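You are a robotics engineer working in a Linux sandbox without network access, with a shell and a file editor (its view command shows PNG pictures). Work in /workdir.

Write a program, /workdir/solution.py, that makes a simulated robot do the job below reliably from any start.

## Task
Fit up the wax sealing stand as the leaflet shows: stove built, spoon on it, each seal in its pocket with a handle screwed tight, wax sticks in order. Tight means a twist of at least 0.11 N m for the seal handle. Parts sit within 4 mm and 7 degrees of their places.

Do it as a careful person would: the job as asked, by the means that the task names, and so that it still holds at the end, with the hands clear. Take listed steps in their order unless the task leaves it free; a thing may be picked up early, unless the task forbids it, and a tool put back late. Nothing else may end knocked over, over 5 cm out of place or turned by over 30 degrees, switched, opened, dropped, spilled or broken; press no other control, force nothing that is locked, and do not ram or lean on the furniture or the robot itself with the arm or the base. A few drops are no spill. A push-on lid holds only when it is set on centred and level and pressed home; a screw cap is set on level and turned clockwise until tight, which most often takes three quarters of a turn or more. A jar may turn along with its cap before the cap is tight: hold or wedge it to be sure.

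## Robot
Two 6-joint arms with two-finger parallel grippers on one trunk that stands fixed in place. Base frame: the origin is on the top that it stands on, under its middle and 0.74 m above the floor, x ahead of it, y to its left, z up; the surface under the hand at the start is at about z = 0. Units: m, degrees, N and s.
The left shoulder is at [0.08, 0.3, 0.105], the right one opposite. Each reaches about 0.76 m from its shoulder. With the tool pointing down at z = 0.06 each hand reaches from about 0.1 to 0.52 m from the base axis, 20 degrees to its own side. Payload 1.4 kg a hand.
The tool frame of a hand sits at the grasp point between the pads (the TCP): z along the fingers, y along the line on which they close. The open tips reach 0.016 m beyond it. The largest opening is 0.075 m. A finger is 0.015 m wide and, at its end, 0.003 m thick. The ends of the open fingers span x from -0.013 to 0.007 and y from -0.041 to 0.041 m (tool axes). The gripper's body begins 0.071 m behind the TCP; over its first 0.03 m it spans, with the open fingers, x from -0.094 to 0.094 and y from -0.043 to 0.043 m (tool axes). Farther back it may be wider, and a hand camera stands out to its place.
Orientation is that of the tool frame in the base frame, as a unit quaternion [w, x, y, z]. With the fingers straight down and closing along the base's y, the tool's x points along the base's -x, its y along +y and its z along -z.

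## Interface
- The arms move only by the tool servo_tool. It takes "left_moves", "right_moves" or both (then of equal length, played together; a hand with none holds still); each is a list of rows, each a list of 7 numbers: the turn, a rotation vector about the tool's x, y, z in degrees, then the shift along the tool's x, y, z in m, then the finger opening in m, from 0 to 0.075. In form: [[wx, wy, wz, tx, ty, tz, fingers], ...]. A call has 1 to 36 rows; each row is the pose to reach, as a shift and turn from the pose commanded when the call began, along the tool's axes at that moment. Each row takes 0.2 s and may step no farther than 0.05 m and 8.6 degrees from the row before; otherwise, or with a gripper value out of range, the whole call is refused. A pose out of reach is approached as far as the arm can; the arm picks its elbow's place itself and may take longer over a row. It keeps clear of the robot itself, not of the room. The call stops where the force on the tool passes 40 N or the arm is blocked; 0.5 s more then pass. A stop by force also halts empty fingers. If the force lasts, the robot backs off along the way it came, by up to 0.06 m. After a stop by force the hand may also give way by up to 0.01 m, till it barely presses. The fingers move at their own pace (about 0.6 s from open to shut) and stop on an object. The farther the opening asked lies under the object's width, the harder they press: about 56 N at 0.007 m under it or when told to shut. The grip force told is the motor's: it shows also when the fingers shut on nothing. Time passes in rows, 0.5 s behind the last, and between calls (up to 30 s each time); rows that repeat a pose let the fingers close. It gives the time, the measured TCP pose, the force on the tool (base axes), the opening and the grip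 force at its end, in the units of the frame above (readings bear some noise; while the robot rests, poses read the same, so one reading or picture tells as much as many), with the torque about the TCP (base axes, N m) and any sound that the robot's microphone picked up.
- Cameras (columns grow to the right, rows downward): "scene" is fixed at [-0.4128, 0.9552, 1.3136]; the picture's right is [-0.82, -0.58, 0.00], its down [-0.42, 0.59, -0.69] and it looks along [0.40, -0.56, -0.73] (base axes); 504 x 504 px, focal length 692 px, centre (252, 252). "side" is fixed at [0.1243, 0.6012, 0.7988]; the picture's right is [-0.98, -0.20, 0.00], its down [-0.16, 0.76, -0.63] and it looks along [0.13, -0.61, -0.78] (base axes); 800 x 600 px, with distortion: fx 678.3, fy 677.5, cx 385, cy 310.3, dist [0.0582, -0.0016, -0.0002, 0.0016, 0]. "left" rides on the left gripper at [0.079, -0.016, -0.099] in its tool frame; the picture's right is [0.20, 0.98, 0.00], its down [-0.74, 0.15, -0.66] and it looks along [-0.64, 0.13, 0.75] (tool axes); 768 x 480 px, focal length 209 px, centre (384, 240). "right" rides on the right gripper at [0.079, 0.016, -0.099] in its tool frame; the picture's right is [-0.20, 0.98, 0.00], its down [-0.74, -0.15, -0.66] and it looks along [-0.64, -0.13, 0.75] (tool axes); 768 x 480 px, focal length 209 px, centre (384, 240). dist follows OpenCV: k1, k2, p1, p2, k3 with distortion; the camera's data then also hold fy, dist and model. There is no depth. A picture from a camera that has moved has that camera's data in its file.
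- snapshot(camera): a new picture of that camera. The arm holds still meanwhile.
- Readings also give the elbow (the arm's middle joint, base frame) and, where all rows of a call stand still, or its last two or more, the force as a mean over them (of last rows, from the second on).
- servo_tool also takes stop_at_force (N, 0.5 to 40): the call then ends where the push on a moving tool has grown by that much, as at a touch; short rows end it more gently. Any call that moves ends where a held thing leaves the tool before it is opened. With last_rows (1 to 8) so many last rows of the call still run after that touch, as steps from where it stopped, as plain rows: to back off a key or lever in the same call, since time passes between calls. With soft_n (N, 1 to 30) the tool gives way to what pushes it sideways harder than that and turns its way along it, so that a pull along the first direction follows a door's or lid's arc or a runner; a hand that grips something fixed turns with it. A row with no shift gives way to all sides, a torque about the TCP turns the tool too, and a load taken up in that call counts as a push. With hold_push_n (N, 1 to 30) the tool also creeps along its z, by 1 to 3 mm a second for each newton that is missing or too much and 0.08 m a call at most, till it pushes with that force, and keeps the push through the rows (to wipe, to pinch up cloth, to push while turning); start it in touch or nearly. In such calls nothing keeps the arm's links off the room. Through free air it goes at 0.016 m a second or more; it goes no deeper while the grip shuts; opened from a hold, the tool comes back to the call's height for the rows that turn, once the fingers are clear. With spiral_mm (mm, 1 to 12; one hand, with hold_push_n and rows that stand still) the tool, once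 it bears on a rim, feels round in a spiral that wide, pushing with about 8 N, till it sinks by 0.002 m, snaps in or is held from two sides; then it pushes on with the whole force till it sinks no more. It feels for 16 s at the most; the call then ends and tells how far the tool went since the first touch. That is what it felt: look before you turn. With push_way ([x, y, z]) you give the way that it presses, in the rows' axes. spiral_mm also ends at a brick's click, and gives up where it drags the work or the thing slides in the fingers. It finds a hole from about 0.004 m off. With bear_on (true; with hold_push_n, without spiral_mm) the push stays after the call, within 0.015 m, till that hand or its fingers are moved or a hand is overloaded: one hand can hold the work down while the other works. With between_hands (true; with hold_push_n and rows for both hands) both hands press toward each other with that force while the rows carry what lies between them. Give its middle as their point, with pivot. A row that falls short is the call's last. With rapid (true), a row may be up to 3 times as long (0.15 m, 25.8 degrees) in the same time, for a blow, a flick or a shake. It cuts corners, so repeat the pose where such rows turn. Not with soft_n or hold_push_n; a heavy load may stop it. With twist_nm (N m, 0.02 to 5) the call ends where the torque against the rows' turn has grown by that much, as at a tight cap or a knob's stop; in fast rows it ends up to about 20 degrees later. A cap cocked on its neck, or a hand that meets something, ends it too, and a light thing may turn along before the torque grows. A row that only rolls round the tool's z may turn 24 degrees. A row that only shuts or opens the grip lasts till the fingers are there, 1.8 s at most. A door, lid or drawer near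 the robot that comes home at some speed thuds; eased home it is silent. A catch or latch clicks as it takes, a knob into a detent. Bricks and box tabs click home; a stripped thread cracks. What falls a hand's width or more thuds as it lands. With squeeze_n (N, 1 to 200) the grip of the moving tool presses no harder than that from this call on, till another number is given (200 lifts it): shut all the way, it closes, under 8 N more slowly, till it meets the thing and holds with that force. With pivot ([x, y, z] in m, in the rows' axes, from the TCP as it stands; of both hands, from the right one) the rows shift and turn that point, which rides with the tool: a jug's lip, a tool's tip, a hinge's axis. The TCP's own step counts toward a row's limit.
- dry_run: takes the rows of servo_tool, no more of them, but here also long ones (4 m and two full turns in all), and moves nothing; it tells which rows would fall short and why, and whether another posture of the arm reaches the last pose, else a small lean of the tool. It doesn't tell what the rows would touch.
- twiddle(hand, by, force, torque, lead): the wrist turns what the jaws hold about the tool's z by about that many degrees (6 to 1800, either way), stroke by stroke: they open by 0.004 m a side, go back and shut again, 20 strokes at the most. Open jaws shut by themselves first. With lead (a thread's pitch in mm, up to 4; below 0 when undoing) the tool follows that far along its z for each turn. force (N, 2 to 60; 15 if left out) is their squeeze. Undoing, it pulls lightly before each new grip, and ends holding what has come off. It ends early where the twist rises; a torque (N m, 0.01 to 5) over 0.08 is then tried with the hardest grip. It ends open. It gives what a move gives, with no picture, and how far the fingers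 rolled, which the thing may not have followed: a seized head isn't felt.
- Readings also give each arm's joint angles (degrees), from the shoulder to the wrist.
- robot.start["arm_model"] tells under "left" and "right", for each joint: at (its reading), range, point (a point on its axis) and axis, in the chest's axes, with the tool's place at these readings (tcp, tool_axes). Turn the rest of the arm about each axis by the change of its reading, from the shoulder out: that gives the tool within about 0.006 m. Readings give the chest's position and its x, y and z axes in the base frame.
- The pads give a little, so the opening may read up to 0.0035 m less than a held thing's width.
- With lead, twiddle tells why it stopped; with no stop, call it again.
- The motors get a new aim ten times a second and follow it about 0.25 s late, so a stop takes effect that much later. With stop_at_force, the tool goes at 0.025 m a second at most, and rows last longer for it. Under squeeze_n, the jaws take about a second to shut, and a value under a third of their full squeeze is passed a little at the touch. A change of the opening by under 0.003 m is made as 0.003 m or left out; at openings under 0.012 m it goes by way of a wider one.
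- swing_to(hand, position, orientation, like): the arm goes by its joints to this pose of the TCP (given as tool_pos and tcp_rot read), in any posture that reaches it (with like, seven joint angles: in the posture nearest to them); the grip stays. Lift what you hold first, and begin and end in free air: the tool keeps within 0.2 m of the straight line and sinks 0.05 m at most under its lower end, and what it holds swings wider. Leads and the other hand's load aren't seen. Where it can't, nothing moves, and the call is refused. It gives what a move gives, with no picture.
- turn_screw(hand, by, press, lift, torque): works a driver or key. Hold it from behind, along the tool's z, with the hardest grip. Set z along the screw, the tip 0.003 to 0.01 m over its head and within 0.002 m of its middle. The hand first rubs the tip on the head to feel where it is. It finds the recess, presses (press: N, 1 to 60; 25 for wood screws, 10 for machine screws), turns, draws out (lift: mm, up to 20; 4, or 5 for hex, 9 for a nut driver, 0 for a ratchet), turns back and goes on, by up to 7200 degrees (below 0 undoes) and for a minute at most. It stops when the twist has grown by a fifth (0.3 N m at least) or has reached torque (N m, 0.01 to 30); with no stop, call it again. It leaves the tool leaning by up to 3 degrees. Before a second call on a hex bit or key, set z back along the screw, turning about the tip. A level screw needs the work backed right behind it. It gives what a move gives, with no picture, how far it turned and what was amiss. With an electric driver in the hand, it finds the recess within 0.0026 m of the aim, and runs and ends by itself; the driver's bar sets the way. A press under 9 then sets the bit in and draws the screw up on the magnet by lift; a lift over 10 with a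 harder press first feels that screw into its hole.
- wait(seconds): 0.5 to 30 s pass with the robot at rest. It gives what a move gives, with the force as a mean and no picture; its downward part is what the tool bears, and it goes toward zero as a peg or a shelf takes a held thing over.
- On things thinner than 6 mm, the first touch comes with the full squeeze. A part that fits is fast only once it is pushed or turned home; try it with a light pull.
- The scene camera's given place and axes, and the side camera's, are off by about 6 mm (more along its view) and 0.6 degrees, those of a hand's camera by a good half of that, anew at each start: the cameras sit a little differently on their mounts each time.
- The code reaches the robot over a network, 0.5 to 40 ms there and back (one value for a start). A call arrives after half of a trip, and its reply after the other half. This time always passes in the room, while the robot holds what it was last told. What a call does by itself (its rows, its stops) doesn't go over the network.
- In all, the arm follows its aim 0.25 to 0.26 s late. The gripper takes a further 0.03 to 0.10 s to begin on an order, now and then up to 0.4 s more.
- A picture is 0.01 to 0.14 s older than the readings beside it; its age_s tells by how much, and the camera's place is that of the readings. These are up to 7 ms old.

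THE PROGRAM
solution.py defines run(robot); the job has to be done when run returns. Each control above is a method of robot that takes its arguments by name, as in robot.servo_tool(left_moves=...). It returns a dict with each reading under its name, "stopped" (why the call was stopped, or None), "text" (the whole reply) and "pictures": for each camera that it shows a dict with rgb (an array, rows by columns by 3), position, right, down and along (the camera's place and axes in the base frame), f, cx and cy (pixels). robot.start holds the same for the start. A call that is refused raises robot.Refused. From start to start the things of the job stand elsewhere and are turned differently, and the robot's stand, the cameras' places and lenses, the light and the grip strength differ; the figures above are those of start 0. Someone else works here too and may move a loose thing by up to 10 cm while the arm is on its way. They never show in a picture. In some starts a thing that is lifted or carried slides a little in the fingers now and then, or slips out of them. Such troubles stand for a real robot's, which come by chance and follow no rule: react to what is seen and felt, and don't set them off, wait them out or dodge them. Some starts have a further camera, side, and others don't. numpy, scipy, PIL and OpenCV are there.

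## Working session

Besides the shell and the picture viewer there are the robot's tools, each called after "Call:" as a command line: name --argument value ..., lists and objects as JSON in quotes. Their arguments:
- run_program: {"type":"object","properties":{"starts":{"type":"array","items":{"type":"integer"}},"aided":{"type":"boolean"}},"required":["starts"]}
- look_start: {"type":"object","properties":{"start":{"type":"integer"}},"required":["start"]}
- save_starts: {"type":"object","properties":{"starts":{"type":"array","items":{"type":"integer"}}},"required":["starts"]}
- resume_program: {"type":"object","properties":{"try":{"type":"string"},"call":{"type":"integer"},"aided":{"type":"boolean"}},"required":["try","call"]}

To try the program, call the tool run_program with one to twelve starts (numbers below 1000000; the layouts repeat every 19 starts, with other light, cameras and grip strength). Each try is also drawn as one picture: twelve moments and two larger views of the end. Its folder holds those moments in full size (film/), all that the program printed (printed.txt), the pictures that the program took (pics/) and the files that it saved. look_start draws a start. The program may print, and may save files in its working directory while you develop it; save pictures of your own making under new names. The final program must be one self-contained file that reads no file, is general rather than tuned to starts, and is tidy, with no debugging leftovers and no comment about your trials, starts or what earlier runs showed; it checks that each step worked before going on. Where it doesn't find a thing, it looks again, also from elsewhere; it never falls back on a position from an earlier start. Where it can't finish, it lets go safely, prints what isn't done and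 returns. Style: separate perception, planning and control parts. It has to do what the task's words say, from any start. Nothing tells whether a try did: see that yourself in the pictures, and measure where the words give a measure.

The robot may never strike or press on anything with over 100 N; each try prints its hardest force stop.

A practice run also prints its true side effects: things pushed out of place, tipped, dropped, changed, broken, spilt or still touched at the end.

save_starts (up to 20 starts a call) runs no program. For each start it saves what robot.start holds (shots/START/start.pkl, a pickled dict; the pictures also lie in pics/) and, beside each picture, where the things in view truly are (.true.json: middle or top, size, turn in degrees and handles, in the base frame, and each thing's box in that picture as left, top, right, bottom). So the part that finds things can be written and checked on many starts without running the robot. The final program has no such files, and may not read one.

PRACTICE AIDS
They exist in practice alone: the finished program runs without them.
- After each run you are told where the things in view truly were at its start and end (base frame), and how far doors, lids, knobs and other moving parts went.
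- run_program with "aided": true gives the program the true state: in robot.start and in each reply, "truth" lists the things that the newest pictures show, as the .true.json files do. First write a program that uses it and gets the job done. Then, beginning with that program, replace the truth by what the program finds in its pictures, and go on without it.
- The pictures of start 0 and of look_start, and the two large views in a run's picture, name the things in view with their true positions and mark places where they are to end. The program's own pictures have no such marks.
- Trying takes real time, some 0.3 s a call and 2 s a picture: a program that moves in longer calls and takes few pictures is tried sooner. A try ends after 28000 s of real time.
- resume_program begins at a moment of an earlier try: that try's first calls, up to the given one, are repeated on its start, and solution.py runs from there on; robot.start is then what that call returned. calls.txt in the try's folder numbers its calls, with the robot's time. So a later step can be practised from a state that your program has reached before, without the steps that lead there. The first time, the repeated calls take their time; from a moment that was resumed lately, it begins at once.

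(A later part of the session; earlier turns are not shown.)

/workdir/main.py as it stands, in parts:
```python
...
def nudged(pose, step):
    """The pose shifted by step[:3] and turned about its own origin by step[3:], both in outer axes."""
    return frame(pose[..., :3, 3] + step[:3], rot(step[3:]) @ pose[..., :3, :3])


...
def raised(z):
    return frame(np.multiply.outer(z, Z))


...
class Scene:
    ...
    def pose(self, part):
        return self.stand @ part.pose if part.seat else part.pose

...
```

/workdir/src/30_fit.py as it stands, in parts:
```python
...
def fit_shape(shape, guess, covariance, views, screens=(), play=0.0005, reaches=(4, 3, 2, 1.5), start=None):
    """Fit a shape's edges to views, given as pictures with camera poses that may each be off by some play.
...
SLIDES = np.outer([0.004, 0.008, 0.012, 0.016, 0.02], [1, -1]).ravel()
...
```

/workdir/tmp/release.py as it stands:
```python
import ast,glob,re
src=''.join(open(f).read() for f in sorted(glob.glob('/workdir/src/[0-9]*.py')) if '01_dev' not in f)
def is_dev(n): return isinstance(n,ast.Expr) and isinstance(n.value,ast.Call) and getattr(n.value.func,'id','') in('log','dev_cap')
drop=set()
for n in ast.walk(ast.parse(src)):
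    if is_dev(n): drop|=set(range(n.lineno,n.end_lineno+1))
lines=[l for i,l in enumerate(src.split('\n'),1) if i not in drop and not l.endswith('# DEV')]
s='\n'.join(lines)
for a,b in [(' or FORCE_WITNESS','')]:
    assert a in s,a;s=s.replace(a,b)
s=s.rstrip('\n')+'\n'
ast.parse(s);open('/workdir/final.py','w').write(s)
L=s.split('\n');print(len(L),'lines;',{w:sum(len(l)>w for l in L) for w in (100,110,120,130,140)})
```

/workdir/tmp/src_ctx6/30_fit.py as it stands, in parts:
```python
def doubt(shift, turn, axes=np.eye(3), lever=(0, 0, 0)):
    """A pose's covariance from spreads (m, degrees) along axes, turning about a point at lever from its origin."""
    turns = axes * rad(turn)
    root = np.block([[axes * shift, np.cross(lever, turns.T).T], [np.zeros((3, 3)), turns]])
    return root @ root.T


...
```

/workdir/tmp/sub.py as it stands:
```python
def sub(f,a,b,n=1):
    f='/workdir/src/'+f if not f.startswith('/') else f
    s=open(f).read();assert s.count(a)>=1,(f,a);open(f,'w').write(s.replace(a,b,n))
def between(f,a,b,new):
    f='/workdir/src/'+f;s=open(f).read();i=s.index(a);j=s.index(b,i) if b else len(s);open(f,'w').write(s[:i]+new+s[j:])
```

```bash
cd /workdir/tmp && cat > e.py <<'EOF'
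from sub import *
between('30_fit.py','SLIDES = ',None,'''SLIDES = np.outer([0.004, 0.008, 0.012, 0.016, 0.02], [1, -1]).ravel()


def fit_in_hand(kind, pose, views, screens, tries):
    """Two fits of a held part, all in the tool's frame: where it was, and the best of some tries as if it had slid."""
    def play(slide, turn):
        covariance = doubt([slide, 0.0003, slide], [0.5, turn, 0.5], lever=-pose[:3, 3])
        if kind.roller is not None:
            covariance += doubt([0] * 3, [2 * turn, 0, 0], pose[:3, :3], pose[:3, :3] @ kind.roller)
        return covariance

    kept = best = fit_shape(kind.shape, pose, play(0.0007, 1.5), views, screens, 0.0001)
    loose, draws = play(0.004, 8), np.random.default_rng(0)
    slides = SLIDES if kind.rack and tries else ()  # only its ends tell whether a rod has slid along itself
    for k in range((len(slides) + tries) * (kept.support < 0.75)):
        if k < len(slides):
            fit = fit_shape(kind.shape, kept.pose @ raised(slides[k]), play(0.001, 3), views, screens, 0.0001)
        else:
            step = draws.multivariate_normal(np.zeros(6), loose / 2) * draws.choice([0.4, 1])
            reaches = (8, 5, 3, 2, 1.5)[draws.integers(3):]
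            fit = fit_shape(kind.shape, pose, loose, views, screens, 0.0001, reaches, nudged(best.pose, step))
        best = fit if fit.support > best.support and fit.count > 0.7 * kept.count else best
    return kept, best


''')
EOF
../py e.py && cd .. && ./build.sh && (timeout 500 ./py tmp/rp_hand.py 023_start1013 9999 > tmp/h1013.txt 2>&1 &  timeout 500 ./py tmp/rp_hand.py 023_start40 9999 > tmp/h40.txt 2>&1; wait; cat tmp/h1013.txt tmp/h40.txt)
```

```text
023_start1013 74 stove leg 1 kept 0.61 old 0.63 (0.4) new 0.63 (0.3) T(0 0 1 t1/1) T(0 0 1 t1/1) 
Trouble: injected drop.
023_start1013 98 stove leg 1 kept 0.65 old 0.69 (0.4) new 0.69 (0.4) T(0 0 -0 t1/1) T(0 0 0 t0/1) 
023_start1013 100 stove leg 1 kept 0.72 old 0.76 (0.2) new 0.76 (0.2) T(1 -1 0 t11/11) T(0 -1 1 t11/11) 
023_start1013 120 stove leg 1 kept 0.80 old 0.80 (0.0) new 0.80 (0.0) T(0 0 1 t1/1) T(0 0 1 t1/1) 
023_start1013 122 stove leg 1 kept 0.58 old 0.67 (1.2) new 0.67 (1.2) T(0 -0 0 t10/10) T(-1 0 1 t10/10) <<<(old)
023_start1013 146 stove leg 1 kept 0.74 old 0.76 (0.4) new 0.76 (0.4) T(-1 0 -0 t89/89) T(-1 0 0 t90/89) 
023_start1013 149 stove leg 1 kept 0.59 old 0.65 (0.5) new 0.65 (0.5) T(0 0 1 t10/10) T(-0 1 1 t10/10) <<<(old)
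Trouble: injected drop.
Trouble: the seal handle is not where it was.
Trouble: injected drop.
023_start1013 655 red wax stick 1 kept 0.56 old 0.58 (0.2) new 0.58 (0.2) T(-0 0 -1 t1/1) T(0 0 -0 t1/1) 
023_start1013 657 red wax stick 1 kept 0.60 old 0.61 (0.8) new 0.61 (3.7) T(0 -0 -1 t8/8) T(-1 0 3 t9/8) 
023_start1013 668 red wax stick 1 kept 0.59 old 0.63 (-0.0) new 0.63 (3.8) T(1 -1 -0 t8/9) T(-1 -0 3 t7/9) 
023_start1013 673 red wax stick 2 kept 0.53 old 0.58 (1.0) new 0.59 (1.0) T(1 -1 -0 t8/9) T(0 -0 1 t8/9) <<<(old)
023_start1013 697 green wax stick 1 kept 0.66 old 0.68 (0.6) new 0.67 (0.6) T(-1 -0 -0 t0/1) T(-1 -1 0 t0/1) 
Trouble: injected drop.
023_start1013 717 green wax stick 1 kept 0.44 old 0.47 (0.0) new 0.59 (16.0) T(-0 -1 -16 t1/1) T(0 -1 -0 t0/1) <<<
023_start1013 719 green wax stick 1 kept 0.43 old 0.49 (1.7) new 0.67 (16.1) T(-1 -2 -16 t8/9) T(0 -1 -0 t8/9) <<<
Trouble: the green wax stick does not sit in its place.
023_start1013 754 green wax stick 1 kept 0.64 old 0.65 (0.2) new 0.66 (0.2) T(-0 -0 -0 t1/0) T(-0 -0 -0 t1/0) 
023_start1013 756 green wax stick 1 kept 0.65 old 0.65 (0.0) new 0.68 (3.8) T(-0 0 -0 t8/9) T(-1 0 4 t10/9) 
023_start1013 776 blue wax stick 1 kept 0.60 old 0.63 (-0.4) new 0.64 (-0.4) T(-0 0 0 t0/1) T(-0 0 -0 t1/1) 
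023_start1013 778 blue wax stick 1 kept 0.54 old 0.56 (0.1) new 0.58 (16.0) T(0 -0 -0 t8/8) T(-1 -1 15 t8/8) 
The stand is fitted up.
Trouble: stopped in row 10 (left hand): the held thing left the tool; the commanded pose is now the measured one.
Trouble: the tea light has slipped out.
023_start40 103 stove leg 1 kept 0.33 old 0.57 (2.1) new 0.57 (2.1) T(0 -0 0 t1/1) T(-0 0 2 t2/1) <<<(old)
023_start40 105 stove leg 1 kept 0.63 old 0.80 (2.0) new 0.81 (2.0) T(0 0 -0 t10/10) T(-1 1 1 t10/10) <<<(old)
023_start40 108 stove leg 2 kept 0.66 old 0.71 (1.6) new 0.71 (1.6) T(-0 0 1 t10/10) T(-0 0 2 t10/10) <<<(old)
023_start40 130 stove leg 1 kept 0.47 old 0.67 (2.4) new 0.67 (2.4) T(0 -1 0 t2/1) T(-1 -0 3 t1/1) <<<(old)
023_start40 132 stove leg 1 kept 0.42 old 0.53 (1.8) new 0.53 (1.8) T(-1 0 -0 t11/11) T(-1 1 2 t11/11) <<<(old)
023_start40 137 stove leg 2 kept 0.55 old 0.56 (0.7) new 0.57 (0.7) T(0 0 1 t11/11) T(0 0 2 t11/11) 
023_start40 163 stove leg 1 kept 0.70 old 0.77 (1.8) new 0.77 (-4.2) T(0 -0 1 t2/1) T(-0 -0 -4 t3/1) <<<(old)
023_start40 165 stove leg 1 kept 0.68 old 0.84 (1.8) new 0.84 (1.8) T(0 -0 0 t10/11) T(-1 0 2 t11/11) <<<(old)
023_start40 168 stove leg 2 kept 0.59 old 0.70 (1.5) new 0.70 (1.5) T(0 -0 1 t10/11) T(-0 0 3 t11/11) <<<(old)
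Trouble: stopped in row 6 (right hand): the held thing left the tool; the commanded pose is now the measured one.
023_start40 648 red wax stick 1 kept 0.46 old 0.51 (0.4) new 0.55 (12.0) T(-3 -1 12 t1/4) T(-2 -1 24 t1/4) <<<
023_start40 650 red wax stick 1 kept 0.46 old 0.54 (-3.3) new 0.56 (-3.3) T(-4 1 11 t9/13) T(-4 0 8 t9/13) <<<(old)
023_start40 656 red wax stick 2 kept 0.37 old 0.61 (0.8) new 0.62 (1.0) T(-2 1 13 t9/13) T(-2 1 14 t12/13) <<<(old)
023_start40 664 red wax stick 1 kept 0.52 old 0.56 (-1.9) new 0.62 (-12.0) T(0 1 13 t8/7) T(-0 -1 1 t7/7) <<<
023_start40 671 red wax stick 2 kept 0.44 old 0.63 (-3.4) new 0.63 (-3.4) T(5 -0 13 t8/8) T(1 -1 10 t8/8) <<<(old)
023_start40 679 red wax stick 1 kept 0.49 old 0.61 (-2.3) new 0.61 (-8.0) T(-2 -1 9 t7/5) T(-2 0 1 t7/5) <<<(old)
023_start40 687 red wax stick 2 kept 0.37 old 0.63 (0.3) new 0.63 (0.1) T(-2 -4 9 t8/6) T(0 -4 9 t6/6) <<<(old)
023_start40 695 red wax stick 1 kept 0.35 old 0.62 (-1.5) new 0.62 (-8.2) T(3 -1 9 t8/7) T(1 0 0 t7/7) <<<(old)
023_start40 703 red wax stick 2 kept 0.58 old 0.64 (-1.2) new 0.66 (-16.1) T(0 -2 8 t7/6) T(1 -0 -8 t7/6) <<<(old)
023_start40 711 red wax stick 1 kept 0.23 old 0.58 (0.3) new 0.58 (0.4) T(3 -0 7 t7/4) T(-3 -0 7 t6/4) <<<(old)
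023_start40 716 red wax stick 2 kept 0.22 old 0.60 (-1.6) new 0.64 (-8.1) T(3 -0 7 t6/4) T(0 -0 -1 t4/4) <<<(old)
Trouble: the red wax stick does not go in.
023_start40 729 red wax stick 1 kept 0.28 old 0.62 (-0.2) new 0.62 (-0.2) T(8 -5 3 t2/14) T(-1 0 2 t14/14) <<<(old)
023_start40 757 red wax stick 1 kept 0.46 old 0.59 (-0.2) new 0.58 (-0.3) T(2 -1 -0 t65/64) T(1 -1 1 t65/64) <<<(old)
023_start40 759 red wax stick 1 kept 0.51 old 0.59 (0.4) new 0.59 (0.5) T(1 0 1 t8/8) T(-1 0 1 t9/8) <<<(old)
023_start40 765 red wax stick 2 kept 0.54 old 0.62 (-0.1) new 0.62 (-0.3) T(1 -1 2 t8/8) T(0 -1 1 t7/8) <<<(old)
023_start40 789 green wax stick 1 kept 0.63 old 0.64 (0.6) new 0.64 (0.6) T(0 -0 0 t1/1) T(-0 -0 1 t1/1) 
023_start40 791 green wax stick 1 kept 0.62 old 0.66 (0.9) new 0.66 (0.9) T(1 -1 -0 t8/9) T(-0 -0 1 t8/9) 
023_start40 802 green wax stick 1 kept 0.65 old 0.67 (1.0) new 0.67 (1.0) T(1 -0 -1 t8/8) T(-0 -0 0 t8/8) 
023_start40 807 green wax stick 2 kept 0.77 old 0.77 (0.0) new 0.77 (0.0) T(-0 -0 -1 t8/8) T(-0 -0 -1 t8/8) 
023_start40 831 blue wax stick 1 kept 0.56 old 0.67 (1.7) new 0.67 (1.7) T(-1 -1 -1 t1/0) T(-1 -1 1 t1/0) <<<(old)
023_start40 833 blue wax stick 1 kept 0.57 old 0.65 (1.9) new 0.65 (3.9) T(-1 0 -0 t8/8) T(-1 0 3 t8/8) <<<(old)
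023_start40 838 blue wax stick 2 kept 0.67 old 0.68 (0.2) new 0.69 (0.3) T(-1 0 1 t7/7) T(-1 0 1 t7/7) 
The stand is fitted up.
```

```bash
cd /workdir/tmp && cat > e.py <<'EOF'
from sub import *
between('30_fit.py','    kept = best = fit_shape',None,'''    def better(fit, margin):
        return fit.support > best.support + margin and fit.count > 0.7 * kept.count

    kept = best = fit_shape(kind.shape, pose, play(0.0007, 1.5), views, screens, 0.0001)
    if kept.support > 0.75 or not tries:
        return kept, best
    loose, draws = play(0.004, 8), np.random.default_rng(0)
    for _ in range(tries):
        step = draws.multivariate_normal(np.zeros(6), loose / 2) * draws.choice([0.4, 1])
        reaches = (8, 5, 3, 2, 1.5)[draws.integers(3):]
        fit = fit_shape(kind.shape, pose, loose, views, screens, 0.0001, reaches, nudged(best.pose, step))
        best = fit if better(fit, 0) else best
    if kind.rack:  # only its ends tell whether a rod has slid along itself
        fits = [fit_shape(kind.shape, slid, play(0.001, 3), views, screens, 0.0001) for slid in best.pose @ SLIDES]
        best = max((fit for fit in fits if better(fit, 0.035)), key=attrgetter('support'), default=best)
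    return kept, best


''')
sub('30_fit.py',"SLIDES = np.outer([0.004, 0.008, 0.012, 0.016, 0.02], [1, -1]).ravel()","SLIDES = raised(np.outer([0.004, 0.008, 0.012, 0.016, 0.02], [1, -1]).ravel())")
EOF
../py e.py && cd .. && ./build.sh && (timeout 500 ./py tmp/rp_hand.py 023_start1013 9999 > tmp/h1013.txt 2>&1 &  timeout 500 ./py tmp/rp_hand.py 023_start40 9999 > tmp/h40.txt 2>&1; wait; cat tmp/h1013.txt tmp/h40.txt | grep -v "stove leg")
```

```text
Trouble: injected drop.
Trouble: injected drop.
Trouble: the seal handle is not where it was.
Trouble: injected drop.
023_start1013 655 red wax stick 1 kept 0.56 old 0.58 (0.2) new 0.58 (0.2) T(-0 0 -1 t1/1) T(0 0 -0 t1/1) 
023_start1013 657 red wax stick 1 kept 0.60 old 0.61 (0.8) new 0.62 (0.8) T(0 -0 -1 t8/8) T(-0 -0 0 t8/8) 
023_start1013 668 red wax stick 1 kept 0.59 old 0.63 (-0.0) new 0.63 (-0.0) T(1 -1 -0 t8/9) T(-0 -1 -0 t8/9) 
023_start1013 673 red wax stick 2 kept 0.53 old 0.58 (1.0) new 0.58 (1.0) T(1 -1 -0 t8/9) T(0 -0 1 t8/9) <<<(old)
023_start1013 697 green wax stick 1 kept 0.66 old 0.68 (0.6) new 0.67 (0.6) T(-1 -0 -0 t0/1) T(-1 -1 0 t0/1) 
Trouble: injected drop.
023_start1013 717 green wax stick 1 kept 0.44 old 0.47 (0.0) new 0.60 (16.1) T(-0 -1 -16 t1/1) T(0 -1 0 t0/1) <<<
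023_start1013 719 green wax stick 1 kept 0.43 old 0.49 (1.7) new 0.67 (17.5) T(-1 -2 -16 t8/9) T(-1 -0 1 t8/9) <<<
Trouble: the green wax stick does not sit in its place.
023_start1013 754 green wax stick 1 kept 0.64 old 0.65 (0.2) new 0.66 (0.2) T(-0 -0 -0 t1/0) T(-0 -0 -0 t1/0) 
023_start1013 756 green wax stick 1 kept 0.65 old 0.65 (0.0) new 0.65 (0.0) T(-0 0 -0 t8/9) T(-0 0 -0 t8/9) 
023_start1013 776 blue wax stick 1 kept 0.60 old 0.63 (-0.4) new 0.64 (-0.4) T(-0 0 0 t0/1) T(-0 0 -0 t1/1) 
023_start1013 778 blue wax stick 1 kept 0.54 old 0.56 (0.1) new 0.57 (0.8) T(0 -0 -0 t8/8) T(0 -1 0 t7/8) 
The stand is fitted up.
Trouble: stopped in row 10 (left hand): the held thing left the tool; the commanded pose is now the measured one.
Trouble: the tea light has slipped out.
Trouble: stopped in row 6 (right hand): the held thing left the tool; the commanded pose is now the measured one.
023_start40 648 red wax stick 1 kept 0.46 old 0.51 (0.4) new 0.55 (12.4) T(-3 -1 12 t1/4) T(-3 -1 24 t0/4) <<<
023_start40 650 red wax stick 1 kept 0.46 old 0.54 (-3.3) new 0.55 (-3.3) T(-4 1 11 t9/13) T(-4 0 8 t9/13) <<<(old)
023_start40 656 red wax stick 2 kept 0.37 old 0.61 (0.8) new 0.67 (-12.3) T(-2 1 13 t9/13) T(0 -0 1 t13/13) <<<(old)
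023_start40 664 red wax stick 1 kept 0.52 old 0.56 (-1.9) new 0.59 (-5.8) T(0 1 13 t8/7) T(-2 -0 7 t9/7) <<<
023_start40 671 red wax stick 2 kept 0.44 old 0.63 (-3.4) new 0.64 (-3.4) T(5 -0 13 t8/8) T(1 -1 10 t8/8) <<<(old)
023_start40 679 red wax stick 1 kept 0.49 old 0.61 (-2.3) new 0.61 (-2.2) T(-2 -1 9 t7/5) T(-4 -1 6 t5/5) <<<(old)
023_start40 687 red wax stick 2 kept 0.37 old 0.63 (0.3) new 0.68 (-15.8) T(-2 -4 9 t8/6) T(1 -3 -7 t6/6) <<<(old)
023_start40 695 red wax stick 1 kept 0.35 old 0.62 (-1.5) new 0.62 (-1.5) T(3 -1 9 t8/7) T(-3 -1 6 t6/7) <<<(old)
023_start40 703 red wax stick 2 kept 0.58 old 0.64 (-1.2) new 0.67 (-15.7) T(0 -2 8 t7/6) T(1 -0 -7 t7/6) <<<(old)
023_start40 711 red wax stick 1 kept 0.23 old 0.58 (0.3) new 0.58 (0.3) T(3 -0 7 t7/4) T(-3 -0 6 t6/4) <<<(old)
023_start40 716 red wax stick 2 kept 0.22 old 0.60 (-1.6) new 0.64 (-10.0) T(3 -0 7 t6/4) T(0 -0 -3 t4/4) <<<(old)
Trouble: the red wax stick does not go in.
023_start40 729 red wax stick 1 kept 0.28 old 0.62 (-0.2) new 0.62 (-0.2) T(8 -5 3 t2/14) T(-1 0 2 t14/14) <<<(old)
023_start40 757 red wax stick 1 kept 0.46 old 0.59 (-0.2) new 0.59 (-0.3) T(2 -1 -0 t65/64) T(1 -1 1 t65/64) <<<(old)
023_start40 759 red wax stick 1 kept 0.51 old 0.59 (0.4) new 0.59 (0.4) T(1 0 1 t8/8) T(-1 0 1 t8/8) <<<(old)
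023_start40 765 red wax stick 2 kept 0.54 old 0.62 (-0.1) new 0.63 (-0.1) T(1 -1 2 t8/8) T(0 -1 2 t7/8) <<<(old)
023_start40 789 green wax stick 1 kept 0.63 old 0.64 (0.6) new 0.64 (0.6) T(0 -0 0 t1/1) T(-0 -0 1 t1/1) 
023_start40 791 green wax stick 1 kept 0.62 old 0.66 (0.9) new 0.66 (0.9) T(1 -1 -0 t8/9) T(-0 -0 1 t8/9) 
023_start40 802 green wax stick 1 kept 0.65 old 0.67 (1.0) new 0.67 (1.0) T(1 -0 -1 t8/8) T(-0 -0 0 t8/8) 
023_start40 807 green wax stick 2 kept 0.77 old 0.77 (0.0) new 0.77 (0.0) T(-0 -0 -1 t8/8) T(-0 -0 -1 t8/8) 
023_start40 831 blue wax stick 1 kept 0.56 old 0.67 (1.7) new 0.67 (1.7) T(-1 -1 -1 t1/0) T(-2 -1 1 t1/0) <<<(old)
023_start40 833 blue wax stick 1 kept 0.57 old 0.65 (1.9) new 0.64 (2.0) T(-1 0 -0 t8/8) T(-1 0 1 t7/8) <<<(old)
023_start40 838 blue wax stick 2 kept 0.67 old 0.68 (0.2) new 0.69 (0.3) T(-1 0 1 t7/7) T(-1 0 1 t7/7) 
The stand is fitted up.
```

```bash
cd /workdir && cat xp.py && head -c 1500 runs/023_start40/calls.txt && ls runs/023_start40 | head -20 && ./py tmp/release.py && ./py tmp/undef.py final.py; cat tmp/allfind.sh
```

```text
"""helpers for experiments"""
import sys,time,pickle,traceback
from main import *
from dev import Logged
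np.set_printoptions(suppress=True,precision=1,linewidth=200)
LOG=[]
def say(*a):
    with open('my.txt','a') as f: print(*a,file=f)
def fmt(g): return f'{g[:3]*1e3} {deg(g[3:])}'
def view(a,x,y,z,roll=0,pitch=0):
    return tool_pose([x,y,z],heading(np.array([x,y])-a.calibration.state[:2])+rad(roll),rad(pitch))
def anchor(a):
    sg=1 if a.side=='left' else -1
    a.line(view(a,-0.05,sg*0.29,0.17,0,5),view(a,-0.06,sg*0.13,0.17,sg*10,5),step=.03)
    assert a.find_stand()
    for v in [(-.04,sg*.04,.15,sg*40,20),(-.1,sg*.08,.14,-sg*20,5),(-.02,sg*.1,.14,sg*10,25)]:
        try: a.line(view(a,*v),step=.03,turn=rad(6));a.look()
        except Trouble: say('unreachable',v)
def settle(a,T,tol=.001,n=4):
    for k in range(n):
        a.line(T);a.look();e=gap(a.tool,T);say('   settle',fmt(e))
        if np.linalg.norm(e[:3])<tol: break
def stand_of(robot):
    return next((np.array(t['centre'])*[1,1,0] for n,k,r in robot.log for t in r.get('truth',[]) if t['name']=='sealing stand'),np.zeros(3))
def truth(robot,name,near=None):
    S=stand_of(robot)
    for n,k,r in robot.log[::-1]:
        c=[t for t in r.get('truth',[]) if t['name']==name]
        if c:
            t=min(c,key=lambda t:np.linalg.norm((t['centre']-S)[:2]-near[:2])) if near is not None else c[0]
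            return '(%.0f %.0f %.0f y%.0f t%.0f)'%(*(np.array(t['centre'])-S)*1e3,t['yaw'],t['tilt'])
def wrapped(go):
    def run(robot):
        robot=Logged(robot);with_truth(robot)
        try: go(robot)
        except Exception: say(traceback.format_exc())
        finally: robot.save();pickle.dump(PICS,open('pics.pkl','wb'))
    return run
def ramp(a,b,n):
    g=gap(b[0],a[0]);return [(nudged(a[0],g*k/n),a[1]+(b[1]-a[1])*k/n) for k in range(0,n+1)]

def true_parts(robot,scene):
    """seed the scene from the truth"""
    T={}
    for n,k,r in robot.log:
        for t in r.get('truth',[]): T[(t['name'],)+tuple(np.round(np.array(t['centre'][:2])/.01))]=t
    S=np.array([t['centre'] for t in T.values() if t['name']=='sealing stand'][0])*[1,1,0]
    
    K={'tea light':TEA_LIGHT,'stove plate':PLATE,'seal handle':HANDLE,'melting spoon':SPOON,'stove leg':LEG,'sealing wax stick':STICKS['red'],**{k.name:k for k in SEALS.values()}}
    for t in T.values():
        if t['name'] not in K: continue
        k=K[t['name']];c=np.array(t['centre'])-S;R=spin(Z,rad(t['yaw']+{'hexagon seal':30,'oval seal':90,'melting spoon':180}.get(t['name'],0)))@spin(Y,rad(t['tilt']))
        if any(p.pose is not None and p.kind.name[-5:]==k.name[-5:] and np.linalg.norm(carry(p.pose,k.middle)-c)<.01 for p in scene.parts): continue
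        k=STICKS[['blue','red','green'][int(round((c[0]+.03)/.045))]] if 'stick' in t['name'] else k
        P=frame(c-R@k.middle,R);next(p for p in scene.parts if p.kind is k and p.pose is None).pose=P
def reyaw(scene,part,pics):
    k=part.kind;c=carry(part.pose,k.middle);best=None
    for a in rad(np.arange(0,360,10)):
        P=turned(part.pose,Z*a,c)
        f=fit_shape(k.shape,P,doubt([.002]*3,[3,3,6],lever=P[:3,:3]@k.middle),[(p,p.pose) for p in pics],reaches=(4,2))
        if best is None or f.support>best.support: best=f
    part.pose=best.pose;say('reyaw',best.support,best.count)
def in_hand(a):
    p=a.look();k=a.load.part.kind
    f=fit_shape(k.shape,a.load.pose,doubt([.0007,.0003,.0007],[.5,1.5,.5],lever=-a.load.pose[:3,3]),[(p,p.mount)])
    say('   in hand',fmt(gap(f.pose,a.load.pose)),f.count,'%.2f'%f.support);a.load.pose=f.pose
def pick(scene,part,plan):
    a=plan.arm;a.fingers=min(plan.width+2*FINGER_ROOM,.075)
    a.travel(backed(part.pose@plan.grasp,HOVER));pics=[]
    for h in (None,.012,0,0):
        if h is not None: a.line(backed(part.pose@plan.grasp,h))
        pics.append(a.look());f=scene.track(part,pics);e=gap(a.tool,backed(part.pose@plan.grasp,HOVER if h is None else h))
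        say('  pick',h,fmt(e),f.count,'%.2f'%f.support,pics[-1].counts)
        if h==0 and np.linalg.norm(e[:3])<.0015: break
    r=a.grip(0,part.kind.squeeze);a.load=Load(part,inv(a.tool)@part.pose);a.load.pose[1,3]-=carry(a.load.pose,plan.grasp[:3,3])[1];part.pose=None
    say('  gripped',a.opening,r[a.side+'_gripper_force']);in_hand(a)
    a.line(backed(a.tool,HOVER));in_hand(a)

import main
_f0=main.Arm.follow
def _follow(s,path,**o):
    q0=s.joints.copy();r=_f0(s,path,**o)
    with open('moves.txt','a') as f: print(int(s.side=='left'),*s.joints,*(s.joints-q0),*(s.aim-s.joints),*s.slack,*(s.joints-s.calibration.PLAY*s.slack-path[-1]),*s.bias,file=f)
    return r
main.Arm.follow=_follow

PICS=[]
_l0=main.Arm.look
def _look(s,picture=None):
    p=_l0(s,picture);p.call=len(s.robot.log)-1
    PICS.append(dict(call=p.call,side=s.side,pose=p.pose,mount=p.mount,opening=p.opening,located=p.located,counts=p.counts,stand=s.scene.landmarks.stand.copy(),tool=s.tool,load=s.load and (s.load.part.kind.name,s.load.pose.copy())));return p
main.Arm.look=_look
def with_truth(robot):
    def TRUE(part,scene):
        n='sealing wax stick' if 'stick' in part.kind.name else part.kind.name
        return truth(robot,n,carry(scene.pose(part),part.kind.middle)) if 'truth' in robot.start else ''
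    def HELD(arm,pose):
        if 'truth' not in robot.start: return ''
        k=arm.load.part.kind;n='sealing wax stick' if 'stick' in k.name else k.name
        S=stand_of(robot)
        P=arm.tool@pose;c=carry(P,k.middle)
        r=[r for n_,k_,r in robot.log[::-1][:40] if n_=='snapshot'][:1]
        c_=[t for t in (r[0].get('truth',[]) if r else []) if t['name']==n]
        if not c_: return 'T?'
        t=min(c_,key=lambda t:np.linalg.norm(t['centre']-S-c))
        return 'T(%.0f %.0f %.0f t%.0f/%.0f)'%(*(c-t['centre']+S)*1e3,deg(angle_between(P[:3,2],Z)),t['tilt'])
    def NOW(job): return '%.0f/%d'%([r['time_s'] for n,k,r in robot.log if 'time_s' in r][-1],len(robot.log)-1)
    main.TRUE,main.HELD,main.NOW=TRUE,HELD,NOW
1 2.4 s servo_tool
2 4.8 s servo_tool
3 7.9 s servo_tool
4 7.9 s snapshot
5 11.9 s servo_tool
6 11.9 s snapshot
7 15.5 s servo_tool
8 15.5 s snapshot
9 18.9 s servo_tool
10 18.9 s snapshot
11 23.4 s servo_tool
12 26.5 s servo_tool
13 26.5 s snapshot
14 30.4 s servo_tool
15 30.4 s snapshot
16 34.0 s servo_tool
17 34.0 s snapshot
18 37.4 s servo_tool
19 37.4 s snapshot
20 39.1 s dry_run
21 42.4 s servo_tool
22 42.5 s snapshot
23 43.0 s dry_run
24 47.0 s servo_tool
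25 47.0 s snapshot
26 53.1 s servo_tool
27 53.1 s snapshot
28 60.1 s servo_tool
29 66.1 s servo_tool
30 66.1 s snapshot
31 70.4 s servo_tool
32 70.4 s snapshot
33 74.6 s servo_tool
34 74.6 s snapshot
35 79.1 s servo_tool
36 79.2 s snapshot
37 83.1 s servo_tool
38 83.1 s snapshot
39 89.2 s servo_tool
40 96.9 s servo_tool
41 96.9 s snapshot
42 124.9 s servo_tool
43 128.5 s servo_tool
44 128.6 s snapshot
45 130.2 s servo_tool
46 130.2 s snapshot
47 131.8 s servo_tool
48 131.8 s snapshot
49 133.6 s servo_tool
50 135.8 s servo_tool
51 135.8 s snapshot
52 139.5 s servo_tool
53 140.2 s servo_tool
54 142.4 s servo_tool
55 146.6 s servo_tool
56 146.6 s snapshot
57 147.4 s servo_tool
58 148.4 s servo_tool
59 150.5 s servo_tool
60 154.2 s servo_tool
61 154.3 s snapshot
62 157.4 s servo_tool
63 157.4 s snapshot
64 160.8 s servo_tool
65 160.8 s snapshot
66 166.0 s servo_tool
67 166.1 s snapshot
68 167.7 s servo_tool
69 167.7 s snapshot
70 169.3 s servo_tool
71 169.3 s snapshot
72 170.9 s servo_tool
73 173.2 s servo_tool
74 173.2 scalls.txt
film
film.png
log.pkl
moves.txt
my.txt
pics
pics.pkl
printed.txt
solution.py
2375 lines; {100: 296, 110: 126, 120: 0, 130: 0, 140: 0}
unused local thick finger_points
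unused local middle resting
unused local i genexpr
unused local i genexpr
unused local agreement search
unused local bulk fit_loose
unused local hand elbow_room
unused local radii elbow_room
unused local forearm elbow_room
unused local start ramp
unused local before ramp
unused local end ramp
unused local after ramp
unused globals {'wax_stick', 'run'}
unused methods/attrs set()
(./py tmp/t_find.py q 0 1 2 3 > tmp/o1.txt; ./py tmp/t_find.py qs 0 1 2 3 >> tmp/o1.txt) & (./py tmp/t_find.py q 4 5 6 7 > tmp/o2.txt; ./py tmp/t_find.py qs 4 5 6 7 >> tmp/o2.txt); wait; cat tmp/o1.txt tmp/o2.txt | sed 's/\[ */[/g; s/  */ /g'
```

```bash
cd /workdir && cat src/20_picture.py
```

```text
# ====================================================================================================== perception

class Picture:
    """A hand camera's picture, with the camera's pose in the cell and in the tool."""

    def __init__(self, data, mount, opening):
        self.rgb = cv2.GaussianBlur(data['rgb'].astype(np.float32), (0, 0), 0.6)
        self.focal, self.centre = data['f'], np.array([data['cx'], data['cy']]) - 0.5
        self.size = np.array(self.rgb.shape[1::-1])
        self.mount, self.opening, self.pose = mount, opening, None
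        self.brightness = np.log(self.rgb[..., 0] + self.rgb[..., 1] + 16)
        self.hand = np.zeros(self.rgb.shape[:2], np.uint8)
        for side, hull in itertools.product((-1, 1), FINGER_HULLS):
            self.fill(self.hand, self.project(on_finger(hull, side, opening), mount))
        self.fill(self.hand, self.project(BODY_HULL, mount))
        self.free = cv2.erode(1 - self.hand, np.ones((9, 9)))
        self.blueness = (self.rgb[..., 2] - self.rgb[..., 0]) / (self.rgb.mean(2) + 10)
        self.blueness -= np.median(self.blueness[self.hand > 0])  # the hand is grey, so it shows the colour cast
        self.blue = self.blueness > 0.17

    @staticmethod
    def fill(mask, pixels):
        corners = np.clip(pixels * 16, -1e6, 1e6).round().astype(np.int32)
        cv2.fillConvexPoly(mask, cv2.convexHull(corners), 1, shift=4)

    def project(self, points, pose=None):
        pose = self.pose if pose is None else pose
        local = (points - pose[..., None, :3, 3]) @ pose[..., :3, :3]
        return self.focal * local[..., :2] / np.maximum(local[..., 2:], 1e-3) + self.centre

    def silhouette(self, bodies, pose=None):
        """The mask of the pixels that shapes at poses cover."""
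        pose = self.pose if pose is None else pose
        mask = np.zeros_like(self.hand)
        for shape, place in bodies:
            for solid in shape.solids:
                corners = carry(place, solid.rings.reshape(-1, 3))
                if ((corners - pose[:3, 3]) @ pose[:3, 2]).max() > 0.01:
                    self.fill(mask, self.project(corners, pose))
        return mask

    def leave_out(self, hulls):
        """Take no notice of the pixels that some convex things cover."""
        mask = np.zeros_like(self.hand)
        for hull in hulls:
            self.fill(mask, self.project(hull))
        self.free &= cv2.erode(1 - mask, np.ones((5, 5)))

    def patch(self, corners):
        """The mask of the pixels that a flat convex outline covers."""
        points, mask = along_edges(corners, 0.002)[0], np.zeros_like(self.hand)
        points = points[(points - self.pose[:3, 3]) @ self.pose[:3, 2] > 0.005]
        if len(points):
            self.fill(mask, self.project(points))
        return mask > 0

    @cached_property
    def tints(self):
        """Each pixel's colour class, and whether an edge runs there."""
        logs = np.log(self.rgb + 6)
        features = logs - logs[..., 1:2] * np.float32([1, 0, 1])
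        board = self.patch(at_height(BOARD, BOARD_TOP)) & self.blue & (self.free > 0)
        features -= np.median(features[board] if board.any() else features[self.free > 0], 0)
        costs = [np.square((features - np.float32(mean)) / np.float32(spread)).sum(2)
                 + np.float32(2 * np.log(spread).sum()) for mean, spread in COLOURS.values()]
        tints = np.argmin(costs, 0)
        edges = cv2.morphologyEx(self.brightness, cv2.MORPH_GRADIENT, np.ones((3, 3))) > 0.12
        return np.where(edges & (tints == TINT['white']), TINT['rim'], tints).astype(np.uint8), edges

    def sharpness(self, points):
        """How well the picture shows some points: most of them, near, and from above."""
        rays = points - self.pose[:3, 3]
        shown = self.within(self.free, self.project(points)) & ~STAND_SHAPE.solids[0].crosses(points, self.pose[:3, 3])
        steepness = np.sqrt(np.clip(-unit(rays)[:, 2], 0, 1)).mean()
        return shown.mean() ** 2 * steepness / np.linalg.norm(rays, axis=1).mean()

    def rays(self, pixels):
        return np.c_[(pixels - self.centre) / self.focal, np.ones(len(pixels))]

    def on_level(self, pixels, z):
        """Where the rays through pixels meet a level plane."""
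        rays = self.rays(pixels) @ self.pose[:3, :3].T
        return self.pose[:3, 3] + rays * (z - self.pose[2, 3]) / np.minimum(rays[:, 2:], -1e-3)

    def within(self, mask, pixels):
        index = pixels.round().astype(int)
        inside = ((index > 4) & (index < self.size - 5)).all(1)
        inside[inside] = mask[index[inside, 1], index[inside, 0]] > 0
        return inside

    def shows(self, points, distance, poses=None):
        """Which points the camera sees from well above and within a distance, here or at each of other poses."""
        poses = self.pose if poses is None else poses
        eyes = np.broadcast_to(poses[..., None, :3, 3], poses.shape[:-2] + points.shape)
        rays, pixels = points - eyes, self.project(points, poses)
        shown = (np.linalg.norm(rays, axis=-1) < distance) & (unit(rays)[..., 2] < -0.68)
        shown[shown] = self.within(cv2.erode(self.free, np.ones((31, 31)), borderValue=0), pixels[shown])
        if shown.any():
            shown[shown] = ~STAND_SHAPE.solids[0].crosses((eyes + rays)[shown], eyes[shown])
        return shown

    def edge_frames(self, points, directions, pose):
        """Pixels of edge points, the edges' directions in the picture, and pixels per metre along them."""
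        pixels = self.project(points, pose)
        tangents = (self.project(points + 1e-4 * directions, pose) - pixels) / 1e-4
        return pixels, unit(tangents), np.linalg.norm(tangents, axis=1)

    def misfit(self, pose, points, seen, normals):
        """Pixel distances of points from their seen edges, and how a nudge of the camera changes them."""
        offsets = points - pose[:3, 3]
        local = offsets @ pose[:3, :3]
        plane = local[:, :2] / local[:, 2:]
        slope = np.c_[normals, -np.sum(normals * plane, 1)] * (self.focal / local[:, 2:]) @ pose[:3, :3].T
        return np.sum((self.focal * plane + self.centre - seen) * normals, 1), -np.c_[slope, np.cross(offsets, slope)]


def sharpest(pictures, kind, pose):
    """The few pictures that show a part at a pose best."""
    return sorted(pictures, key=lambda picture: -picture.sharpness(carry(pose, kind.spots[:, :3])))[:4]


def normals_of(tangents):
    return np.c_[tangents[:, 1], -tangents[:, 0]]


def profiles(image, pixels, tangents, across, along=(-0.8, 0.0, 0.8)):
    """The image's values across edges, averaged along them: edge x place x channel."""
    along = np.broadcast_to(along, (len(pixels), np.shape(along)[-1]))
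    places = (pixels[:, None, None] + tangents[:, None, None] * along[:, :, None, None]
              + normals_of(tangents)[:, None, None] * across[:, None]).astype(np.float32)
    values = cv2.remap(image, places.reshape(len(pixels), -1, 2), None, cv2.INTER_LINEAR, None, cv2.BORDER_REPLICATE)
    return values.reshape(places.shape[:3] + (-1,)).mean(1)


def peaks(places, strengths):
    """Place and height of each row's peak; the height is 0 where the row only rises toward an end."""
    k = np.clip(strengths.argmax(1), 1, strengths.shape[1] - 2)
    before, top, after = (strengths[np.arange(len(k)), k + i] for i in (-1, 0, 1))
    fraction = np.clip(0.5 * (before - after) / np.minimum(before - 2 * top + after, -1e-9), -1, 1)
    return places[k] + fraction * (places[1] - places[0]), np.where(top >= np.maximum(before, after), top, 0)


def find_steps(image, pixels, tangents, reach, relative=True):
    """The strongest colour step across each predicted edge: its pixel and its strength."""
    across = np.arange(-reach - 1, reach + 1.01, 0.5)
    values = profiles(image, pixels, tangents, across)
    steps = np.linalg.norm(values[:, 2:] - values[:, :-2], axis=2)
    offsets, strengths = peaks(across[1:-1], steps / (values.mean((1, 2))[:, None] + 15) if relative else steps)
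    return pixels + normals_of(tangents) * offsets[:, None], strengths


def find_lines(image, pixels, tangents, reach, lengths):
    """The brightest thin line across each predicted one: its pixel and its strength."""
    across = np.arange(-reach - 2.5, reach + 2.51, 0.5)
    values = profiles(image, pixels, tangents, across, np.outer(lengths, np.linspace(-0.5, 0.5, 11)))[..., 0]
    left, right = values[:, 4:-4] - values[:, :-8], values[:, 4:-4] - values[:, 8:]
    offsets, strengths = peaks(across[4:-4], 0.5 * np.minimum(left, right) + 0.25 * (left + right))
    return pixels + normals_of(tangents) * offsets[:, None], strengths


def robust_weights(errors, reach):
    scale = max(reach, 0.4)
    return 1 / (1 + (errors / scale) ** 2) ** (2 if scale < 1 else 1) / max(scale, 0.6) ** 2


def fit_mount(pictures, mount):
    """Where the camera truly sits in the tool, from the outlines of the open fingers."""
    outlines = [along_edges(on_finger(FINGER_OUTLINE, side, pictures[0].opening)[::side], 0.003, False, 0.0005)
                for side in (-1, 1)]
    points, directions = (np.vstack(column) for column in zip(*outlines))
    mean = np.mean([picture.rgb for picture in pictures], 0)
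    picture = pictures[0]

    def contrast(pose):
        pixels, tangents, _ = picture.edge_frames(points, directions, pose)
        values = profiles(mean, pixels, tangents, np.array([-2.5, 2.5]), [0.0])
        return np.minimum(np.linalg.norm(values[:, 0] - values[:, 1], axis=1), 30).sum()

    spread = np.linspace(-0.008, 0.008, 9)
    mount = max((shifted(mount, step) for step in itertools.product(spread, spread, 1.2 * spread)), key=contrast)
    for reach in (4, 3, 2, 2):
        pixels, tangents, _ = picture.edge_frames(points, directions, mount)
        seen, strengths = find_steps(mean, pixels, tangents, reach)
        for _ in range(3):
            errors, slopes = picture.misfit(mount, points, seen, normals_of(tangents))
            weighted = slopes[:, :3].T * (robust_weights(errors, reach / 4) * (strengths > 0.04))
            mount = shifted(mount, -np.linalg.solve(weighted @ slopes[:, :3] + 1e4 * np.eye(3), weighted @ errors))
    return mount


@dataclass
class Alignment:
    step: np.ndarray         # of the camera from its guess, then of the stand
    stiffness: np.ndarray    # what was known of that step before
    information: np.ndarray  # what the picture adds
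    count: int               # landmarks that agree
    share: float             # of those in view; the grid repeats, so the stand and the racks must agree by themselves
    merit: float
    def __post_init__(self): self.counts = Alignment.last  # DEV


class Landmarks:
    """The edges of the stand, the racks and the board and the board's grid lines, by which pictures are located.
    The stand is loose on the board, so its x, y and turn are estimated along with each picture."""

    OPENING, RIM, RACK, BORDER, LINE = range(5)

    def __init__(self):
        # Each group has its edges, its kind, and +1 or -1 if only the edges far from or near to the camera count.
        groups = [(along_edges(at_height(corners, STAND_TOP), 0.004), self.OPENING, 0) for corners in OPENINGS]
        groups.append((along_edges(at_height(STAND, STAND_TOP), 0.008, margin=0.01), self.RIM, 1))
        groups += [(along_edges(at_height(rack, z), 0.005, margin=0.002), self.RACK, side)
                   for rack in RACKS for z, side in [(RACK_TOP, 1), (BOARD_TOP, -1)]]
        groups.append((along_edges(at_height(BOARD, BOARD_TOP), 0.012), self.BORDER, 0))
        xs, ys = np.arange(-0.21, 0.1, GRID), np.arange(-0.36, 0.37, GRID)
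        lines = [[(x, ys[0]), (x, ys[-1])] for x in xs] + [[(xs[0], y), (xs[-1], y)] for y in ys]
        groups += [(along_edges(at_height(line, BOARD_TOP), GRID, False), self.LINE, 0) for line in lines]
        self.points, self.directions = (np.vstack([group[0][i] for group in groups]) for i in (0, 1))
        self.kinds, self.sides = (np.concatenate([np.full(len(group[0][0]), group[i]) for group in groups])
                                  for i in (1, 2))
        self.stand, self.stand_doubt = np.zeros(3), np.zeros((3, 3))

    def doubt_stand(self, shift):
        self.stand_doubt = self.stand_doubt + np.diag([shift, shift, shift / 0.1]) ** 2

    def placed(self, stand):
        return np.where(self.kinds[:, None] <= self.RIM, carry(level_frame(*stand), self.points), self.points)

    def match(self, picture, pose, stand, reach, bare, mat):
        """Which landmarks are in view, the pixels where they are seen, their normals, and whether they were found."""
        points, kinds = self.placed(stand), self.kinds
        pixels, tangents, scale = picture.edge_frames(points, self.directions, pose)
        rays = points - pose[:3, 3]
        distance = np.linalg.norm(rays, axis=1)
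        crossing = pose[:3, 3] + rays * (STAND_TOP - pose[2, 3]) / np.minimum(rays[:, 2:], -1e-3)
        behind = (np.abs(carry(inv(level_frame(*stand)), [crossing, points])[..., :2]) < STAND[0]).all(2).any(0)
        across = np.cross(self.directions, Z)
        spacing = np.abs(np.sum((picture.project(points + GRID * across, pose) - pixels) * normals_of(tangents), 1))
        usable = (picture.within(bare, pixels) & (rays @ pose[:3, 2] > 0.02) & (distance < 0.4)
                  & (-rays[:, 2] > 0.2 * distance) & ~(behind & (kinds > self.RIM))
                  & (self.sides * np.sum(rays * across, 1) >= 0)
                  & ((kinds != self.LINE) | (picture.within(mat, pixels) & (spacing > max(8, 2 * reach)))))
        seen, found = pixels.copy(), np.zeros(len(points), bool)
        chosen = usable & (kinds <= self.RACK)
        if chosen.any():
            seen[chosen], strengths = find_steps(picture.rgb, pixels[chosen], tangents[chosen], reach)
            found[chosen] = strengths > 0.08
        chosen = usable & (kinds == self.BORDER)
        if chosen.any():
            seen[chosen], strengths = find_steps(picture.blueness, pixels[chosen], tangents[chosen], reach, False)
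            found[chosen] = strengths > 0.04
        chosen = usable & (kinds == self.LINE)
        if chosen.any():
            seen[chosen], strengths = find_lines(picture.brightness, pixels[chosen], tangents[chosen], reach,
                                                 0.75 * GRID * scale[chosen])
            found[chosen] = (strengths > 0.006) & (strengths < 0.2)
        return usable, seen[usable], normals_of(tangents[usable]), found[usable]

    def align(self, picture, guess, covariance, step, reaches, masks):
        """Fit the camera's and the stand's poses to the landmarks, beginning a step away from what is expected."""
        stiffness = np.linalg.inv(covariance)
        for reach in reaches:
            usable, seen, normals, found = self.match(picture, nudged(guess, step[:6]), self.stand + step[6:],
                                                      reach, *masks)
            for scale in (reach / 2, reach / 4, reach / 6):
                points, kinds = self.placed(self.stand + step[6:])[usable], self.kinds[usable]
                errors, slopes = picture.misfit(nudged(guess, step[:6]), points, seen, normals)
                by_stand = -np.c_[slopes[:, :2], np.cross(points, slopes[:, :3])[:, 2]]
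                slopes = np.c_[slopes, by_stand * (kinds[:, None] <= self.RIM)]
                weighted = slopes.T * (robust_weights(errors, scale) * found / 4)
                information = weighted @ slopes
                step = step - np.linalg.solve(information + stiffness, weighted @ errors + stiffness @ step)
        agree = found & (np.abs(errors) < 0.7)
        share = min((group.sum() + 15) / (len(group) + 20) for group in (agree, agree[kinds <= self.RACK]))
        merit = agree.sum() + agree[kinds != self.LINE].sum() - 2 * step @ stiffness @ step
        Alignment.last = np.bincount(kinds[agree], minlength=5)  # DEV
        return Alignment(step, stiffness, information, agree.sum(), share, merit)

    def locate(self, picture, guess, covariance, bodies):
        """The step from the guess to the camera's pose and the information on it; None if too few landmarks agree."""
        masks = (picture.free & cv2.erode(1 - picture.silhouette(bodies, guess), np.ones((7, 7))),
                 cv2.erode(picture.blue.astype(np.uint8), np.ones((7, 7))))
        self.doubt_stand(0.0001)
        best = self.align(picture, guess, block_diag(covariance, self.stand_doubt), np.zeros(9), (5, 3, 2), masks)
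        # Where the landmarks disagree, the arm may be further off than it should be, or the stand has been shoved.
        wide = block_diag(3 * covariance, self.stand_doubt + np.diag([0.002, 0.002, 0.02]) ** 2)
        draws, to_beat = np.random.default_rng(0), best.merit + 25
        for size in np.linspace(0, 1, 24):
            if best.share < 0.58:
                step = draws.multivariate_normal(np.zeros(9), size * wide)
                other = self.align(picture, guess, wide, step, (8, 6, 4, 3, 2), masks)
                best, to_beat = (other, other.merit) if other.merit > to_beat else (best, to_beat)
        picture.counts = np.r_[best.counts, int(100 * best.share)]  # DEV
        if best.count < 30 or best.share < 0.35:
            return None
        left = np.linalg.inv(best.information + best.stiffness)
        self.stand, self.stand_doubt = self.stand + best.step[6:], left[6:, 6:]
        return best.step[:6], np.linalg.inv(left[:6, :6]) - best.stiffness[:6, :6]

    @staticmethod
    def search(picture, guess, spread):
        """A rough camera pose, from the patches of brown stand and blue board alone."""
        pixels = np.mgrid[0:picture.size[0]:9, 0:picture.size[1]:9].reshape(2, -1).T
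        rays = picture.rays(pixels)
        keep = picture.within(picture.free, pixels) & (unit(rays) @ guess[2, :3] < -0.35)
        rays, (columns, rows) = rays[keep], pixels[keep].T
        blue, brown = picture.blue[rows, columns], picture.blueness[rows, columns] < -0.25

        def agreement(step):
            pose = nudged(guess, step)
            directions = rays @ pose[:3, :3].T
            slopes = directions[:, :2] / directions[:, 2:]
            top, foot = (pose[:2, 3] + slopes * (z - pose[2, 3]) for z in (STAND_TOP, BOARD_TOP))
            stand = (np.abs(top) < STAND[0]).all(1) | (np.abs(foot) < STAND[0]).all(1)
            board = ((foot < BOARD[0]) & (foot > BOARD[2])).all(1) & ~stand
            return (np.sum(board == blue) + np.sum(stand == brown)) / (2 * len(rays))

        draws, mean, covariance = np.random.default_rng(0), np.zeros(6), np.diag(np.square(spread))
        for _ in range(14):
            steps = draws.multivariate_normal(mean, covariance, 250)
            scores = np.array([agreement(step) - 0.001 * np.sum((step / spread) ** 2) for step in steps])
            elite = steps[np.argsort(-scores)[:30]]
            mean, covariance = elite.mean(0), 0.25 * covariance + np.cov(elite.T)
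        return nudged(guess, mean)
```

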